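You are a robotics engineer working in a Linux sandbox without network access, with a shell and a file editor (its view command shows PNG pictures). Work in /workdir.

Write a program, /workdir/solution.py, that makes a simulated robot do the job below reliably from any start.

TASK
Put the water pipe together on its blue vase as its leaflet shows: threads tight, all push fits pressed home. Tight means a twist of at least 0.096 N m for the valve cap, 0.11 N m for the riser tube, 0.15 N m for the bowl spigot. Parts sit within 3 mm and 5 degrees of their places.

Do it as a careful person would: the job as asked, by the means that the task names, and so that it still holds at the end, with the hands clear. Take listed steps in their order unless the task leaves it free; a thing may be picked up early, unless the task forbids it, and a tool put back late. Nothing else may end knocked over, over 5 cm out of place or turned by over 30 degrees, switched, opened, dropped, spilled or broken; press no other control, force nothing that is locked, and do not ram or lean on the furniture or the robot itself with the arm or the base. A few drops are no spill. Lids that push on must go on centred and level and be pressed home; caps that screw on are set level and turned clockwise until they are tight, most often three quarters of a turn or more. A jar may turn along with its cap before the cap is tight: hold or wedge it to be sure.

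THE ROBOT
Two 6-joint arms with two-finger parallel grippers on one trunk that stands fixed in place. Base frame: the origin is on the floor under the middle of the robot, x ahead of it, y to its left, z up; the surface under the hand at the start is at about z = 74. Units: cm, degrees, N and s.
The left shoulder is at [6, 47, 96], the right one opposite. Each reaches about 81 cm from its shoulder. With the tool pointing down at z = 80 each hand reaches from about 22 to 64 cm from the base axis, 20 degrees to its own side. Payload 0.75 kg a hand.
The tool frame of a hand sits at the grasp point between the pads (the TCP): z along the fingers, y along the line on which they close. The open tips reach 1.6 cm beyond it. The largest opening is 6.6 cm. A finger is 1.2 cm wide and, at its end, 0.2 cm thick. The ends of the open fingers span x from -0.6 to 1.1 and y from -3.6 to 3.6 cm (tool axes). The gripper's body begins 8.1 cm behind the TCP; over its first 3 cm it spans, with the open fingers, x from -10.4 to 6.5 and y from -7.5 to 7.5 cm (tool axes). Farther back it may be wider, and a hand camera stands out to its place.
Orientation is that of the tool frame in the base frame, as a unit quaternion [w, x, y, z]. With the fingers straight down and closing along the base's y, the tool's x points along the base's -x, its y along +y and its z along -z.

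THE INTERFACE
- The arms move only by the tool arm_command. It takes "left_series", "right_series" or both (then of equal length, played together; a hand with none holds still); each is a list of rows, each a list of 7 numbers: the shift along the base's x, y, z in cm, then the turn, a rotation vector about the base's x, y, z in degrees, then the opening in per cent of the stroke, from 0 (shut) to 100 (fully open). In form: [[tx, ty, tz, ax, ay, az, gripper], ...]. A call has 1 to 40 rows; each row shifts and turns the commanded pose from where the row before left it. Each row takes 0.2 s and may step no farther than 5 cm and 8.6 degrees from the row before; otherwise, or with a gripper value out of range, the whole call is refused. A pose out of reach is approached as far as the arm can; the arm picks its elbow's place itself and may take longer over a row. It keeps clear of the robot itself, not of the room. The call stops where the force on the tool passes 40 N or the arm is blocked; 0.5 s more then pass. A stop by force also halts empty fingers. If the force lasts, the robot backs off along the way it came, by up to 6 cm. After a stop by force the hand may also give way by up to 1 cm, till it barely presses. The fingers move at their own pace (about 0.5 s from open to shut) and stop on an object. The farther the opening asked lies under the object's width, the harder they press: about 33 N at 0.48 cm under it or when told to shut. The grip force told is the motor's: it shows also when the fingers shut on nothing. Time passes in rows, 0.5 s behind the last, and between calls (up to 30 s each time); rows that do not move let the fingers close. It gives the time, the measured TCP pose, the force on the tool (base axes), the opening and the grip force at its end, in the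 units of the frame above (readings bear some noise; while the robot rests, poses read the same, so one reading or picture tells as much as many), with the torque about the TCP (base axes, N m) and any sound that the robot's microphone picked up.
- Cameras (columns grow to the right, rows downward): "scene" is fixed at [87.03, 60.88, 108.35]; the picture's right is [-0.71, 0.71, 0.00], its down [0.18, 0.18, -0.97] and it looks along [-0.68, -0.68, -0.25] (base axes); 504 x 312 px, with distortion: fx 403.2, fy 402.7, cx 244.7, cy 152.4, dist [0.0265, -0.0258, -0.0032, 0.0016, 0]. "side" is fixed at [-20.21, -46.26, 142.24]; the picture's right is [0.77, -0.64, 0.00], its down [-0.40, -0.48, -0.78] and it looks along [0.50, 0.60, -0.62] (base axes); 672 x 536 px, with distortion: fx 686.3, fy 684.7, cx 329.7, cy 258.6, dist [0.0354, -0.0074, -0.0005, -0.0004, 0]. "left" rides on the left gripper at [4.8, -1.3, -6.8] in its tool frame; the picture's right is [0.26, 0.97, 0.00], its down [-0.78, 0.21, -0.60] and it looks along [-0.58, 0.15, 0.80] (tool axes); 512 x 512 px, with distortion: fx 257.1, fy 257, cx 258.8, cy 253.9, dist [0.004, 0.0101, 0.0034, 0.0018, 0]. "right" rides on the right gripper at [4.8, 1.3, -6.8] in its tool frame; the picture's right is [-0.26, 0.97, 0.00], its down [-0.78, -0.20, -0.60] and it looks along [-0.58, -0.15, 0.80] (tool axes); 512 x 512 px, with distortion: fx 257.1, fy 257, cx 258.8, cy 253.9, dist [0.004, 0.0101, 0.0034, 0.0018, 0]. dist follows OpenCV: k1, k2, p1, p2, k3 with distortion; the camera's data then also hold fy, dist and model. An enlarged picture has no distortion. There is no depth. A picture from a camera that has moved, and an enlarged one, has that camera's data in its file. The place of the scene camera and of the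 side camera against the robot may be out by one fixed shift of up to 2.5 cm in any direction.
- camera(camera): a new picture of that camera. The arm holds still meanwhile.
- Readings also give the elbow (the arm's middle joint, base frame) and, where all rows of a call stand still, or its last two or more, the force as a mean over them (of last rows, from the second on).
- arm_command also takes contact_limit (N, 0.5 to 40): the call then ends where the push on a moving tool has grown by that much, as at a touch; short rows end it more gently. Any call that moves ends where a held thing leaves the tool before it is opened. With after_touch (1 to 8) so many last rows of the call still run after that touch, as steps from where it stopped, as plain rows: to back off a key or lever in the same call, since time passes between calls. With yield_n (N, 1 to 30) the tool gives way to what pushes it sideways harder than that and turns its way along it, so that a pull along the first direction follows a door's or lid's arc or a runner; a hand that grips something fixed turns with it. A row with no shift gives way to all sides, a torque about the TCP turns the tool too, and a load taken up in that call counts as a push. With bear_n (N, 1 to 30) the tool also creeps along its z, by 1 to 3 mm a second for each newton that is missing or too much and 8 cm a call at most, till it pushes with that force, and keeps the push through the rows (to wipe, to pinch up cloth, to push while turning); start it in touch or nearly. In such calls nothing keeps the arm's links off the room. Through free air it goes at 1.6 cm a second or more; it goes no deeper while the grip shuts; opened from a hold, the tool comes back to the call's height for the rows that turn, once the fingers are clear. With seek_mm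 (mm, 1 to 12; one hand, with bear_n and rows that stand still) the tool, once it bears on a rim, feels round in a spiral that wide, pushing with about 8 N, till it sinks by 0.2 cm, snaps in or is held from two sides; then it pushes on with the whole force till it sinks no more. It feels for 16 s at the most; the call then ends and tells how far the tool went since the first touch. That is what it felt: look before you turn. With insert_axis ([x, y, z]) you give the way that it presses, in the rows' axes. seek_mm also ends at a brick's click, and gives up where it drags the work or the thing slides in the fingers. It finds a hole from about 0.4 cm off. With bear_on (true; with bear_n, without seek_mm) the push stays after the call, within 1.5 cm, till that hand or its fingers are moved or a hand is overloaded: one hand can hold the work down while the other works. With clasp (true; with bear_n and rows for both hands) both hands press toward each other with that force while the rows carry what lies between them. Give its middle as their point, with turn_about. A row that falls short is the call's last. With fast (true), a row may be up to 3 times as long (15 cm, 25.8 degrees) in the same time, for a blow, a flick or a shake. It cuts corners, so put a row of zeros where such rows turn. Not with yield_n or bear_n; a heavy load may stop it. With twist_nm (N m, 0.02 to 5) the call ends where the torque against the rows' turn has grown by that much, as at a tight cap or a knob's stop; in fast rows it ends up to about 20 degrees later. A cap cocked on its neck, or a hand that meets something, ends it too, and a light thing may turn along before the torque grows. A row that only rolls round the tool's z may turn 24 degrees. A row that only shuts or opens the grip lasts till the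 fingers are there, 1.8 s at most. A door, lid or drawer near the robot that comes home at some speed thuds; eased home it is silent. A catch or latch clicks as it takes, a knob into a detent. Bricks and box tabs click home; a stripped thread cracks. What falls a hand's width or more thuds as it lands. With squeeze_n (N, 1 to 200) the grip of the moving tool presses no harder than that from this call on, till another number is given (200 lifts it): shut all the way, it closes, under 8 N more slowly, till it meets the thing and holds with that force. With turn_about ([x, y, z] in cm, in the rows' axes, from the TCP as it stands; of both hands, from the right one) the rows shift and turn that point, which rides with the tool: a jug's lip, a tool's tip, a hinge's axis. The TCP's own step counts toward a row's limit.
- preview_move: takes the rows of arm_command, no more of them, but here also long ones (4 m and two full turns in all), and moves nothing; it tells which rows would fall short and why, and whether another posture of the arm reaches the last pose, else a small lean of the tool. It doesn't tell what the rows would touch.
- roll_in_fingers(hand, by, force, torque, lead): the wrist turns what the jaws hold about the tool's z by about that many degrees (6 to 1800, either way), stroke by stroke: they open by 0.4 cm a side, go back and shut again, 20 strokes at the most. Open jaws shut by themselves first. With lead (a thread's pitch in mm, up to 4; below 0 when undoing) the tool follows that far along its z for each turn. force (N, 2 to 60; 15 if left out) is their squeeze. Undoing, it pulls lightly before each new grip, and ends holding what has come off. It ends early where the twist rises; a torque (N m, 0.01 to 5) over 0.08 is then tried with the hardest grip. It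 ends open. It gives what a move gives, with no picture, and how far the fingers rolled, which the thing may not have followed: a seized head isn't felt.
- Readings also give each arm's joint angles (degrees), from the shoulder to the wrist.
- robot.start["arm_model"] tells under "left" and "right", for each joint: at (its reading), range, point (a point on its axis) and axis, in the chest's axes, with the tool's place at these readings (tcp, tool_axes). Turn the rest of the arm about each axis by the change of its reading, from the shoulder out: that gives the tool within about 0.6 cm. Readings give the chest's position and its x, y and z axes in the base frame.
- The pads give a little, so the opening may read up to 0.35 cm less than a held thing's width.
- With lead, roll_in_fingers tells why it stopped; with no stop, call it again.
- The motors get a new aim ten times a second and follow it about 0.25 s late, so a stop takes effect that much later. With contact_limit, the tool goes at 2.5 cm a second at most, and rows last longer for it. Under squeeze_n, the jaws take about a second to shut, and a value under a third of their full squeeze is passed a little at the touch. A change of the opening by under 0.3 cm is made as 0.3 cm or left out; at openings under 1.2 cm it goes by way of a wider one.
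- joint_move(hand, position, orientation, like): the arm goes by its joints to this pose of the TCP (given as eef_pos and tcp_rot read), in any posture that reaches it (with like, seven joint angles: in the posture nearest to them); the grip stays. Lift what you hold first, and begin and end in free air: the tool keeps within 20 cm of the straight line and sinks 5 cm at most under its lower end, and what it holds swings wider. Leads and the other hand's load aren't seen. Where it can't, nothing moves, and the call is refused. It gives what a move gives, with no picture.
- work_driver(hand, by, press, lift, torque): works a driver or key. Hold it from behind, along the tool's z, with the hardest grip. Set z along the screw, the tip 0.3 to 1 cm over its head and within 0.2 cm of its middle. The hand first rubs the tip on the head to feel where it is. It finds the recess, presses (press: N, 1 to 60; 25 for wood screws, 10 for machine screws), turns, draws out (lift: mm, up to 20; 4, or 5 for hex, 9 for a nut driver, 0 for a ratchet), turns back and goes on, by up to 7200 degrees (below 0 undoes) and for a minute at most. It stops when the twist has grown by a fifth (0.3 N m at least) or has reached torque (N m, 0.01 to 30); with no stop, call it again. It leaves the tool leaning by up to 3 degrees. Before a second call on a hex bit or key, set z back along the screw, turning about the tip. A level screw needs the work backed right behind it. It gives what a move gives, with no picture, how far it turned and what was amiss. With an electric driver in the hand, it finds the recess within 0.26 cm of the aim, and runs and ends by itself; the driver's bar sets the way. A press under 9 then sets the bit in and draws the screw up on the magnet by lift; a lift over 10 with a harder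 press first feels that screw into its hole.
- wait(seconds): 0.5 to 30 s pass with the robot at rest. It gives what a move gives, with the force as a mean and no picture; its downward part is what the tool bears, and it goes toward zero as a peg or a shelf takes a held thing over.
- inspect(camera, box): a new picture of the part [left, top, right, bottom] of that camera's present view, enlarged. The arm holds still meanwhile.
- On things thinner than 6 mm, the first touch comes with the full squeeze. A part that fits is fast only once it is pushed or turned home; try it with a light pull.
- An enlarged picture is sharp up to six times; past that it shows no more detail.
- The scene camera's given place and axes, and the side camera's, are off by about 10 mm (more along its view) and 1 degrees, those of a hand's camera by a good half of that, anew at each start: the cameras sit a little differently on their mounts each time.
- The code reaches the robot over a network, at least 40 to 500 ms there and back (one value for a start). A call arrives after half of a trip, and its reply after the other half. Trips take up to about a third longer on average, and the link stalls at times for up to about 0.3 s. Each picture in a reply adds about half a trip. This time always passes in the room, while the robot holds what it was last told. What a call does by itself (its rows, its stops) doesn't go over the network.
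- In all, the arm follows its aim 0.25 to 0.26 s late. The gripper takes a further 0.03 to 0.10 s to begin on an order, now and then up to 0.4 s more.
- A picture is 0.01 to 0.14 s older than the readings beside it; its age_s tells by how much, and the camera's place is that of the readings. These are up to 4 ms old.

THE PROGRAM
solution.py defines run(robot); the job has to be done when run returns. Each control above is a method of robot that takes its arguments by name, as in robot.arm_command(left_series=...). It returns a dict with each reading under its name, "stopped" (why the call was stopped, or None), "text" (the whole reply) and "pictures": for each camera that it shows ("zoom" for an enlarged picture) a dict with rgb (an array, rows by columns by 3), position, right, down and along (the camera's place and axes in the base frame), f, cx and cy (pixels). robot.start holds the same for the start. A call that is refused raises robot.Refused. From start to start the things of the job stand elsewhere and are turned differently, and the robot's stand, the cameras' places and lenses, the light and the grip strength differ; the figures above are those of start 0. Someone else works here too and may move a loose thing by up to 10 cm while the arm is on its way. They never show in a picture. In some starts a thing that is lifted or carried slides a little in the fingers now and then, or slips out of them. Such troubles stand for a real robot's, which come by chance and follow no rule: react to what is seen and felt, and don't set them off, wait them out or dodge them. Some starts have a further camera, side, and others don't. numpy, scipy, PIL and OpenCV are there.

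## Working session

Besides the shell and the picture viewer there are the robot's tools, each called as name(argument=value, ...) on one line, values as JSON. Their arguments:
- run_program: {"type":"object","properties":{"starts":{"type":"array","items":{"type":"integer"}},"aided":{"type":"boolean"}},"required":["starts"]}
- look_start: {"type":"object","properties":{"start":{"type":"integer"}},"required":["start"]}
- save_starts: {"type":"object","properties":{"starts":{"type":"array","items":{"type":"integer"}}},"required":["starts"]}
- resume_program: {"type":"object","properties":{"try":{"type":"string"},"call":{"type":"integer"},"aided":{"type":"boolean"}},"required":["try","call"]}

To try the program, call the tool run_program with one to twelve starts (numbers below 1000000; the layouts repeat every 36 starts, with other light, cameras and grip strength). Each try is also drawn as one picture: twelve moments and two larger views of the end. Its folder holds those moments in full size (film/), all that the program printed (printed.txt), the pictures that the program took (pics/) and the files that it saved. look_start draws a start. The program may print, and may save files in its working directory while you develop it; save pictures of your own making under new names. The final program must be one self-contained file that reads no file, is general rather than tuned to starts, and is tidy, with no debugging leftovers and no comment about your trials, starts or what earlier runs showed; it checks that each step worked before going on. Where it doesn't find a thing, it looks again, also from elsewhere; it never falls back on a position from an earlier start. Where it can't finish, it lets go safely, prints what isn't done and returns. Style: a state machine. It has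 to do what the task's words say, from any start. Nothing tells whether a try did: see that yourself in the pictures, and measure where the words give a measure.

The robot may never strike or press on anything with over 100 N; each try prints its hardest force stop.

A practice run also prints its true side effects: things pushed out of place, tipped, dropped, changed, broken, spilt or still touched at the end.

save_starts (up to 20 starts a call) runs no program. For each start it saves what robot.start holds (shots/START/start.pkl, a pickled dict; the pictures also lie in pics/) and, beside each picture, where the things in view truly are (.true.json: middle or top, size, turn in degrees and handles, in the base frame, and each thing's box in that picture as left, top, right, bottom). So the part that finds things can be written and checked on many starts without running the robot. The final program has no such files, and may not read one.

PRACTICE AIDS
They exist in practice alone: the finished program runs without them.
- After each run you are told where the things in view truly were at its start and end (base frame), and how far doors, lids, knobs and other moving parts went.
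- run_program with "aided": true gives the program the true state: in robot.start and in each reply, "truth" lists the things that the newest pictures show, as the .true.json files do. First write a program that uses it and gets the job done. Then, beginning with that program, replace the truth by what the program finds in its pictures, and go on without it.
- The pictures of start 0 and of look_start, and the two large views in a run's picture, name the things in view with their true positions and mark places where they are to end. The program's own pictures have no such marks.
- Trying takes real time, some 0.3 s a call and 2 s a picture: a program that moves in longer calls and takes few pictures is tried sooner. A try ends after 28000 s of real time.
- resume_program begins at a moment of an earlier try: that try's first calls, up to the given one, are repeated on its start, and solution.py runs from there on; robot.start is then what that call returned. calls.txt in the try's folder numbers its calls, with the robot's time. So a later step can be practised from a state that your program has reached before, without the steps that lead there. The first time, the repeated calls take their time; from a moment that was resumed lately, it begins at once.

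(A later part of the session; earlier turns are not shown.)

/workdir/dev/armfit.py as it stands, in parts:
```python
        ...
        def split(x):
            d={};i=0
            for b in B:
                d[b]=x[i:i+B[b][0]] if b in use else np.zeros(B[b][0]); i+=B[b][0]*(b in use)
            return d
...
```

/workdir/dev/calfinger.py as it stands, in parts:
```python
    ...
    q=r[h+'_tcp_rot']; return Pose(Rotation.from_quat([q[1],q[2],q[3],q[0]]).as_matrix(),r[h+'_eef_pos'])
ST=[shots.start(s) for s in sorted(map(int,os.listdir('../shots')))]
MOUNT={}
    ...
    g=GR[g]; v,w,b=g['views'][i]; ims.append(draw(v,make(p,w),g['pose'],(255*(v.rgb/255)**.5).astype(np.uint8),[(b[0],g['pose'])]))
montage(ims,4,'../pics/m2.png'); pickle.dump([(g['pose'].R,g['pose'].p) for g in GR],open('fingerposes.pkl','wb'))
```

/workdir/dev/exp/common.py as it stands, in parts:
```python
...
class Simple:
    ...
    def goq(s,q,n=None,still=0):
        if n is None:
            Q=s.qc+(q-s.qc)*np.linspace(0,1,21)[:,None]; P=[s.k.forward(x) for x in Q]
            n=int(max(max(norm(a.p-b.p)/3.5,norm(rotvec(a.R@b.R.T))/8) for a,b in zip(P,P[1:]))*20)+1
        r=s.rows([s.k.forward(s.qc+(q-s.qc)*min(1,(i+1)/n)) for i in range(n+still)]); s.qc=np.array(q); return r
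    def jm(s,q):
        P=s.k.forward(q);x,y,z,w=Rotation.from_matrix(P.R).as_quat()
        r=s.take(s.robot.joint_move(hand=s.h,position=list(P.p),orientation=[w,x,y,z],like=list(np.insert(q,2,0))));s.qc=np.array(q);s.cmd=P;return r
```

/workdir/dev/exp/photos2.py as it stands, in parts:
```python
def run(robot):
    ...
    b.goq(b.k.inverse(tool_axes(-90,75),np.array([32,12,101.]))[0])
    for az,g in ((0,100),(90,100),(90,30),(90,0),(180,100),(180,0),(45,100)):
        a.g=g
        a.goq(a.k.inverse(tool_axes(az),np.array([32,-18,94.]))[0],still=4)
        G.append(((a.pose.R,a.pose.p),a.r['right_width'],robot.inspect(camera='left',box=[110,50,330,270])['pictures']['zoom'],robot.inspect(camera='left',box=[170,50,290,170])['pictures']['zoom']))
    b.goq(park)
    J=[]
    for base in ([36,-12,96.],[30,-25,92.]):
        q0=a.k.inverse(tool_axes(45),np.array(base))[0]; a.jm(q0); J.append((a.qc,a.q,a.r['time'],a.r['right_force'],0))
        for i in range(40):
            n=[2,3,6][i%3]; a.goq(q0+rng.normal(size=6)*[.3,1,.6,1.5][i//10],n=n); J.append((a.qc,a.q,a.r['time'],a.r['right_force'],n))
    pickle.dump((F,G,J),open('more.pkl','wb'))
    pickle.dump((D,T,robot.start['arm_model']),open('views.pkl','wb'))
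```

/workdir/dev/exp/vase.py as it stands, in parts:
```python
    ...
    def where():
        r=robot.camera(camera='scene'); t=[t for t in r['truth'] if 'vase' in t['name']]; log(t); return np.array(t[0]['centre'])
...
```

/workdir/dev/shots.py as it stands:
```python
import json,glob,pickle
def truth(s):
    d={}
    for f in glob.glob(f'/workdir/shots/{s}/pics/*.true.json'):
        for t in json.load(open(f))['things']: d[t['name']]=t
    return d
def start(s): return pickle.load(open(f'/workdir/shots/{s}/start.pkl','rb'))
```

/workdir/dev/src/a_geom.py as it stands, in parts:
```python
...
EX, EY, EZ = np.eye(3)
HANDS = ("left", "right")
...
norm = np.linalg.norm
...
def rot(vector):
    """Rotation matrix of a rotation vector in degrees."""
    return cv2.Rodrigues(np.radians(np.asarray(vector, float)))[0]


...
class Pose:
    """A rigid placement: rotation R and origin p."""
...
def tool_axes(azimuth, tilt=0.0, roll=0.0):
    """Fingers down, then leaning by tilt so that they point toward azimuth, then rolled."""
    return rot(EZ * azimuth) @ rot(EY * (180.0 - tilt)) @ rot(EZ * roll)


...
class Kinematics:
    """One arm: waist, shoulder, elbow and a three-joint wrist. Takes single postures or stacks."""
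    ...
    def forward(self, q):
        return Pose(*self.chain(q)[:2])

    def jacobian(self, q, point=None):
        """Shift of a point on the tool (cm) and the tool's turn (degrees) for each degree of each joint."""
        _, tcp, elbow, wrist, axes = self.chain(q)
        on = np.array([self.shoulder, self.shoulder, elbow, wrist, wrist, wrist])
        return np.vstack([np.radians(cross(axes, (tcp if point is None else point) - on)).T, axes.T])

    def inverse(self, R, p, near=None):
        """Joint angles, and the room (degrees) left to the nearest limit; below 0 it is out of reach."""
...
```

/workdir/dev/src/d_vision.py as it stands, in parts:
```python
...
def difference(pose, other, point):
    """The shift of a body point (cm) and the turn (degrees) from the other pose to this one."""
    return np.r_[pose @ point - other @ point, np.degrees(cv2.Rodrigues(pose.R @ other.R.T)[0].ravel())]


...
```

run_program(starts=[4,6], aided=true)

```text
start 4: the program ran to its end; ended at 262 s after 194 calls; force stops 0; side effects: none; picture: runs/013_start4/film.png
truly, at the start (base frame, cm): water pipe vase middle [50.0, -3.3, 79.2], turned 92.0 degrees; valve ball middle [43.5, 15.5, 76.8], turned -90.0 degrees; brass collar middle [35.3, -2.1, 75.3], turned 170.0 degrees; green stem bead middle [27.8, -14.2, 75.5], turned 63.0 degrees; coal dish middle [53.2, -18.2, 74.8], turned -79.0 degrees; coal lid middle [39.5, -18.2, 75.6], turned 166.0 degrees; large white seal middle [32.1, 8.3, 75.2], turned -100.0 degrees; water pipe hub middle [39.3, 23.6, 76.6], turned -172.0 degrees; valve cap middle [28.3, 20.2, 75.0], turned 156.0 degrees; small black seal middle [35.9, -9.5, 74.9], turned -125.0 degrees; hose spigot middle [50.7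, 9.1, 74.9], turned 18.0 degrees; riser tube middle [59.3, 5.6, 75.0], turned 142.0 degrees; bowl spigot middle [61.8, -5.3, 75.4], turned 65.0 degrees; orange bowl seal middle [45.7, -29.5, 75.0], turned -173.0 degrees; clay pipe head middle [37.2, -28.3, 76.6], turned 158.0 degrees; oak cap rail middle [45.5, 34.9, 75.3], turned 0.0 degrees
truly, at the end (base frame, cm): water pipe vase middle [50.0, -3.3, 79.2], turned 92.0 degrees; valve ball middle [43.5, 15.5, 76.8], turned -90.0 degrees; brass collar middle [35.3, -2.1, 75.3], turned 170.0 degrees; green stem bead middle [27.8, -14.2, 75.5], turned 63.0 degrees; coal dish middle [53.2, -18.2, 74.8], turned -79.0 degrees; coal lid middle [39.5, -18.2, 75.6], turned 166.0 degrees; large white seal middle [32.1, 8.3, 75.2], turned -100.0 degrees; water pipe hub middle [39.3, 23.6, 76.6], turned -172.0 degrees; valve cap middle [28.3, 20.2, 75.0], turned 156.0 degrees; small black seal middle [35.9, -9.5, 74.9], turned -125.0 degrees; hose spigot middle [50.7, 9.1, 74.9], turned 18.0 degrees; riser tube middle [59.3, 5.6, 75.0], turned 142.0 degrees; bowl spigot middle [61.8, -5.3, 75.4], turned 65.0 degrees; orange bowl seal middle [45.7, -29.5, 75.0], turned -173.0 degrees; clay pipe head middle [37.2, -28.3, 76.6], turned 158.0 degrees; dome stud middle [28.1, 41.6, 76.8], turned -90.0 degrees

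start 6: the program ran to its end; ended at 257 s after 194 calls; force stops 0; side effects: none; picture: runs/013_start6/film.png
truly, at the start (base frame, cm): water pipe vase middle [40.8, -13.7, 79.2], turned -88.0 degrees; valve ball middle [38.5, 5.5, 76.8], turned -90.0 degrees; brass collar middle [57.4, -13.8, 75.3], turned 17.0 degrees; green stem bead middle [35.8, -40.1, 75.5], turned -179.0 degrees; coal dish middle [53.2, -31.2, 74.8], turned 87.0 degrees; coal lid middle [39.1, -26.6, 75.6], turned -111.0 degrees; large white seal middle [48.1, -2.7, 75.2], turned 95.0 degrees; water pipe hub middle [50.0, 9.4, 76.6], turned 72.0 degrees; valve cap middle [55.7, -4.0, 75.0], turned -15.0 degrees; small black seal middle [53.1, 19.0, 74.9], turned -11.0 degrees; hose spigot middle [24.7, -38.2, 74.9], turned -95.0 degrees; riser tube middle [22.6, -17.3, 75.0], turned 115.0 degrees; bowl spigot middle [27.5, 15.9, 75.4], turned -9.0 degrees; orange bowl seal middle [42.4, -35.4, 75.0], turned -72.0 degrees; clay pipe head middle [26.9, -29.3, 76.6], turned -14.0 degrees; oak cap rail middle [40.5, 24.9, 75.3], turned 0.0 degrees
truly, at the end (base frame, cm): water pipe vase middle [40.8, -13.7, 79.2], turned -88.0 degrees; valve ball middle [38.5, 5.5, 76.8], turned -90.0 degrees; brass collar middle [57.4, -13.8, 75.3], turned 17.0 degrees; green stem bead middle [35.8, -40.1, 75.5], turned -179.0 degrees; coal dish middle [53.2, -31.2, 74.8], turned 87.0 degrees; coal lid middle [39.1, -26.6, 75.6], turned -111.0 degrees; large white seal middle [48.1, -2.7, 75.2], turned 95.0 degrees; water pipe hub middle [50.0, 9.4, 76.6], turned 72.0 degrees; valve cap middle [55.7, -4.0, 75.0], turned -15.0 degrees; small black seal middle [53.1,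 19.0, 74.9], turned -11.0 degrees; hose spigot middle [24.7, -38.2, 74.9], turned -95.0 degrees; riser tube middle [22.6, -17.3, 75.0], turned 115.0 degrees; bowl spigot middle [27.5, 15.9, 75.4], turned -9.0 degrees; orange bowl seal middle [42.4, -35.4, 75.0], turned -72.0 degrees; clay pipe head middle [26.9, -29.3, 76.6], turned -14.0 degrees; dome stud middle [27.9, 39.2, 76.8], turned -90.0 degrees
```

```bash
cd /workdir/dev; cat ../runs/013_start*/log.txt; cat >> lib.py <<'E'
def plot(rows,path,w=1500,h=170):
    W=np.full((h*len(rows),w,3),255,np.uint8)
    for k,(name,series) in enumerate(rows):
        lo,hi=min(np.min(s) for s in series),max(np.max(s) for s in series)
        for s,c in zip(series,[(0,0,0),(255,0,0),(0,150,0),(0,0,255)]):
            pts=np.c_[np.arange(len(s))*(w-1)/(len(s)-1),k*h+h-5-(np.array(s)-lo)/(hi-lo+1e-9)*(h-10)].astype(np.int32); cv2.polylines(W,[pts],False,c,1,cv2.LINE_AA)
            for p in pts: cv2.circle(W,tuple(map(int,p)),2,c,-1)
        cv2.putText(W,f'{name} {lo:.2f}..{hi:.2f}',(3,k*h+14),0,.5,(0,0,255),1); W[k*h]=180
    cv2.imwrite(path,W[...,::-1])
def read_pose(r,h):
    q=r[h+'_tcp_rot']; return Pose(Rotation.from_quat([q[1],q[2],q[3],q[0]]).as_matrix(),r[h+'_eef_pos'])
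E
cat > /tmp/f.py <<'E'
from lib import *
import shots
rows=[]
for s in (4,6):
    D=pickle.load(open(f'../runs/013_start{s}/fine.pkl','rb')); k=Kinematics(shots.start(s),'right')
    QC=np.array([d[1] for d in D]); Q=[];T=[];E=[]
    for _,_,r in D:
        q=np.array(r['right_joint angles'])[k.MOVING]; J=k.jacobian(q); e=difference(read_pose(r,'right'),k.forward(q),np.zeros(3)); E.append(e)
        w=np.repeat([1/.01,1/.04],3); q=q+np.linalg.solve((J.T*w**2)@J+np.eye(6)/.03**2,J.T@(w**2*e)); Q.append(q)
        T.append(np.degrees(J[:3].T)@r['right_force']/100+J[3:].T@r['right_wrist_torque'])
    Q,T=np.array(Q),np.array(T); L=QC-Q; print(np.mean(E,0),np.std(E,0))
    for j in range(6):
        a=np.polyfit(L[:,j],T[:,j],1); print(j,a,np.std(T[:,j]-np.polyval(a,L[:,j]))/a[0])
        if s==4: rows.append((f'j{j}',[L[:,j],(T[:,j]-a[1])/a[0],np.clip(Q[:,j]-Q[0,j],-1.5,1.5)*(np.arange(len(Q))<158)]))
plot(rows,'../pics/m2.png',1700,200)
E
python3 - < /tmp/f.py
```

```text
2928 /workdir/runs/013_start4 2
cv 0.31021952629089355
py 0.11892890930175781
2936 /workdir/runs/013_start6 2
cv 0.2881629467010498
py 0.12550640106201172
[ 0.   -0.   -0.03  0.03 -0.03 -0.04] [0.03 0.02 0.03 0.07 0.06 0.07]
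0 [-0.79 -0.03] -0.32832628401870134
1 [-0.44 -0.31] -1.1310116973026736
2 [-2.94 -1.2 ] -0.32467266591285915
3 [-0.15  0.01] -0.8646287120546
4 [-1.41 -0.21] -0.5322867213029291
5 [-0.13  0.  ] -0.3189402125843722
[ 0.02  0.02 -0.    0.04 -0.03 -0.06] [0.02 0.02 0.03 0.05 0.06 0.06]
0 [-0.48  0.01] -0.5244700234399561
1 [-0.49 -0.3 ] -0.9660018518082825
2 [-2.77 -1.43] -0.3150047704938445
3 [-0.13  0.02] -0.9394002445011859
4 [-1.49 -0.03] -0.47324897381224734
5 [-0.16  0.02] -0.28330385584616624
```

View /workdir/pics/m2.png

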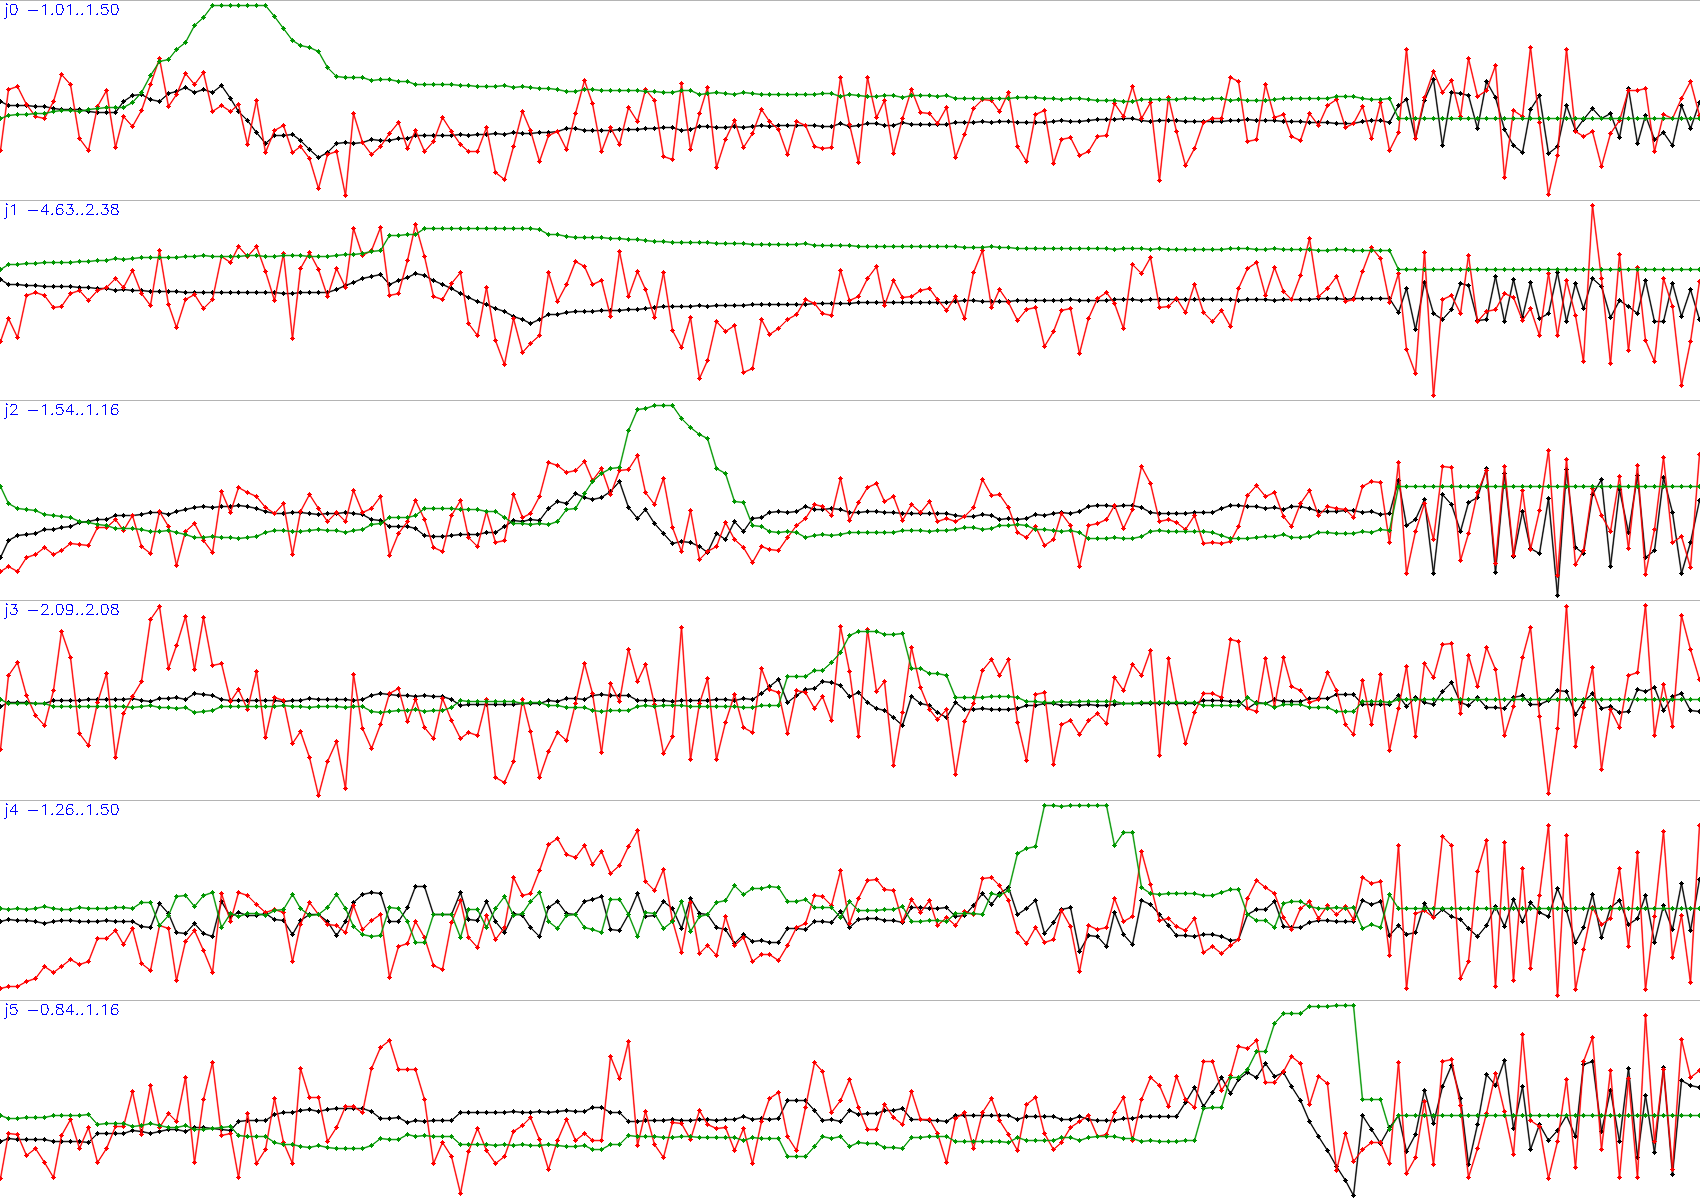

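```bash
cd /workdir/dev; sed -i 's/^plot(rows.*//' /tmp/f.py; cat >> /tmp/f.py <<'E'
    tags=np.array([d[0] for d in D]); dq=np.diff(Q,axis=0,prepend=Q[:1])
    for tag in ('big','slow','jm'):
        for sg in (1,-1):
            m=(tags==tag)[:,None]&(sg*dq>.3); X=np.where(m,L,np.nan); print(s,tag,sg,np.nanmean(X,0),np.nanstd(X,0))
    B=rot(EZ*48); P=np.array([k.forward(q).p for q in Q])@B; C=np.array([k.forward(q).p for q in QC])@B
    rows=rows[6:] if s==4 else rows
    rows+=[('rad tan z'.split()[j],[C[:140,j],P[:140,j]]) for j in range(3)]
plot(rows,'../pics/m2.png',1700,200)
E
python3 - < /tmp/f.py | grep -E "big|slow|jm"
```

```text
4 big 1 [ 0.34 -0.52 -0.05  0.12 -0.14  0.28] [0.1  0.15 0.19 0.15 0.08 0.17]
4 big -1 [-0.25 -1.89 -0.82 -0.14 -0.16 -0.3 ] [0.09 0.2  0.33 0.04 0.17 0.16]
4 slow 1 [ 0.19 -0.32 -0.03  0.05  0.08  0.29] [0.08 0.15 0.25 0.13 0.12 0.24]
4 slow -1 [-0.36 -1.8  -1.09 -0.1  -0.19 -0.21] [0.12 0.11 0.26 0.   0.06 0.09]
4 jm 1 [ 0.12 -0.45  0.02  0.2   0.16  0.38] [0.07 0.08 0.13 0.05 0.2  0.13]
4 jm -1 [-0.17 -1.81 -0.93 -0.2  -0.31 -0.36] [0.11 0.07 0.11 0.11 0.17 0.15]
6 big 1 [ 0.4  -0.52 -0.09  0.22 -0.03  0.3 ] [0.11 0.11 0.24 0.13 0.17 0.11]
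6 big -1 [-0.22 -1.96 -0.89 -0.28 -0.06 -0.12] [0.12 0.12 0.3  0.11 0.23 0.06]
6 slow 1 [ 0.32 -0.17 -0.29  0.11  0.13  0.33] [0.11 0.09 0.26 0.09 0.23 0.17]
6 slow -1 [-0.4  -1.69 -1.12 -0.07 -0.19 -0.15] [0.06 0.25 0.21 0.18 0.06 0.12]
6 jm 1 [ 0.13 -0.33 -0.11  0.33  0.14  0.4 ] [0.08 0.1  0.17 0.13 0.18 0.11]
6 jm -1 [-0.25 -1.92 -0.9  -0.14 -0.24 -0.45] [0.14 0.07 0.16 0.08 0.17 0.13]
```

```bash
cd /workdir; df -h . | tail -1
cat > dev/exp/survey.py <<'E'
LOOKOUTS=[(26,-30,101,20,0),(42,-28,99,25,12),(40,-22,97,85,20),(44,-10,99,10,18),(38,-7,99,-55,0),(25,-8,100,0,-5)]
def run(robot):
    A={h:Simple(robot,h) for h in HANDS}
    park=np.array([10,-25,105,0,100,0.]); D=[]
    for h in HANDS: A[h].jm(park)
    def shot(h,box):
        p=robot.inspect(camera=h,box=box)['pictures']['zoom']; D.append((h,i,box,{k:v for k,v in a.r.items() if k not in('pictures','truth','text')}))
    for h,s in (('right',1),('left',-1)):
        a=A[h]
        for i,(x,y,z,az,tilt) in enumerate(LOOKOUTS):
            a.goq(a.k.inverse(tool_axes(az*s,tilt),np.array([x,y*s,z]))[0],still=2)
            if i==0:
                for g in (45,100): a.g=g; a.goq(a.qc,n=4); shot(h,[120,120,400,400])
            for box in [[0,0,280,280],[232,0,512,280]]+[[u,v,u+128,v+128] for v in (0,128) for u in (0,128,256,384)]: shot(h,box)
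        a.goq(park)
    pickle.dump(D,open('survey.pkl','wb'))
E
cat dev/src/a_geom.py dev/exp/common.py dev/exp/survey.py > solution.py; cd dev; python3 - <<'E'
from lib import *
import shots
exec(open('exp/survey.py').read())
k=Kinematics(shots.start(0),'right'); print(k.limits.T)
for x,y,z,az,tilt in LOOKOUTS: print(k.inverse(tool_axes(az,tilt),np.array([x,y,z])))
S=[shots.start(int(s)) for s in os.listdir('../shots')]
for h in HANDS: P=np.array([s[h+'_eef_pos'] for s in S]); print(P.min(0),P.max(0))
print(sorted(norm(np.subtract(s['left_eef_pos'],s['right_eef_pos'])) for s in S)[:3])
E
```

```text
/dev/vda        252G  2.0G   80G   3% /
[[-175. -104.    2. -175. -105. -175.]
 [ 175.   70.  178.  175.  126.  175.]]
(array([ 40.4 , -17.34, 117.78,   0.  ,  79.56,  20.4 ]), np.float64(46.44099323335479))
(array([ 28.17,   2.8 , 100.96,  -0.73,  64.26,   3.41]), np.float64(61.7388603041029))
(array([ 28.6 ,   6.89, 101.17,  18.84,  61.89, -63.88]), np.float64(63.110430065450316))
(array([ 48.4 ,  25.23,  69.75, -11.7 ,  71.1 ,  40.84]), np.float64(44.773593083761625))
(array([ 51.36,  32.76,  55.39,   0.  ,  91.85, 106.36]), np.float64(34.15251213658564))
(array([62.01, 16.73, 79.24,  4.42, 86.4 , 61.64]), np.float64(39.60447755837731))
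[25.87  5.21 97.27] [ 41.31  43.47 109.85]
[ 26.4  -32.6   97.05] [ 44.74   1.22 110.25]
[np.float64(23.441881323818702), np.float64(25.079419849749314), np.float64(25.527541988996905)]
```

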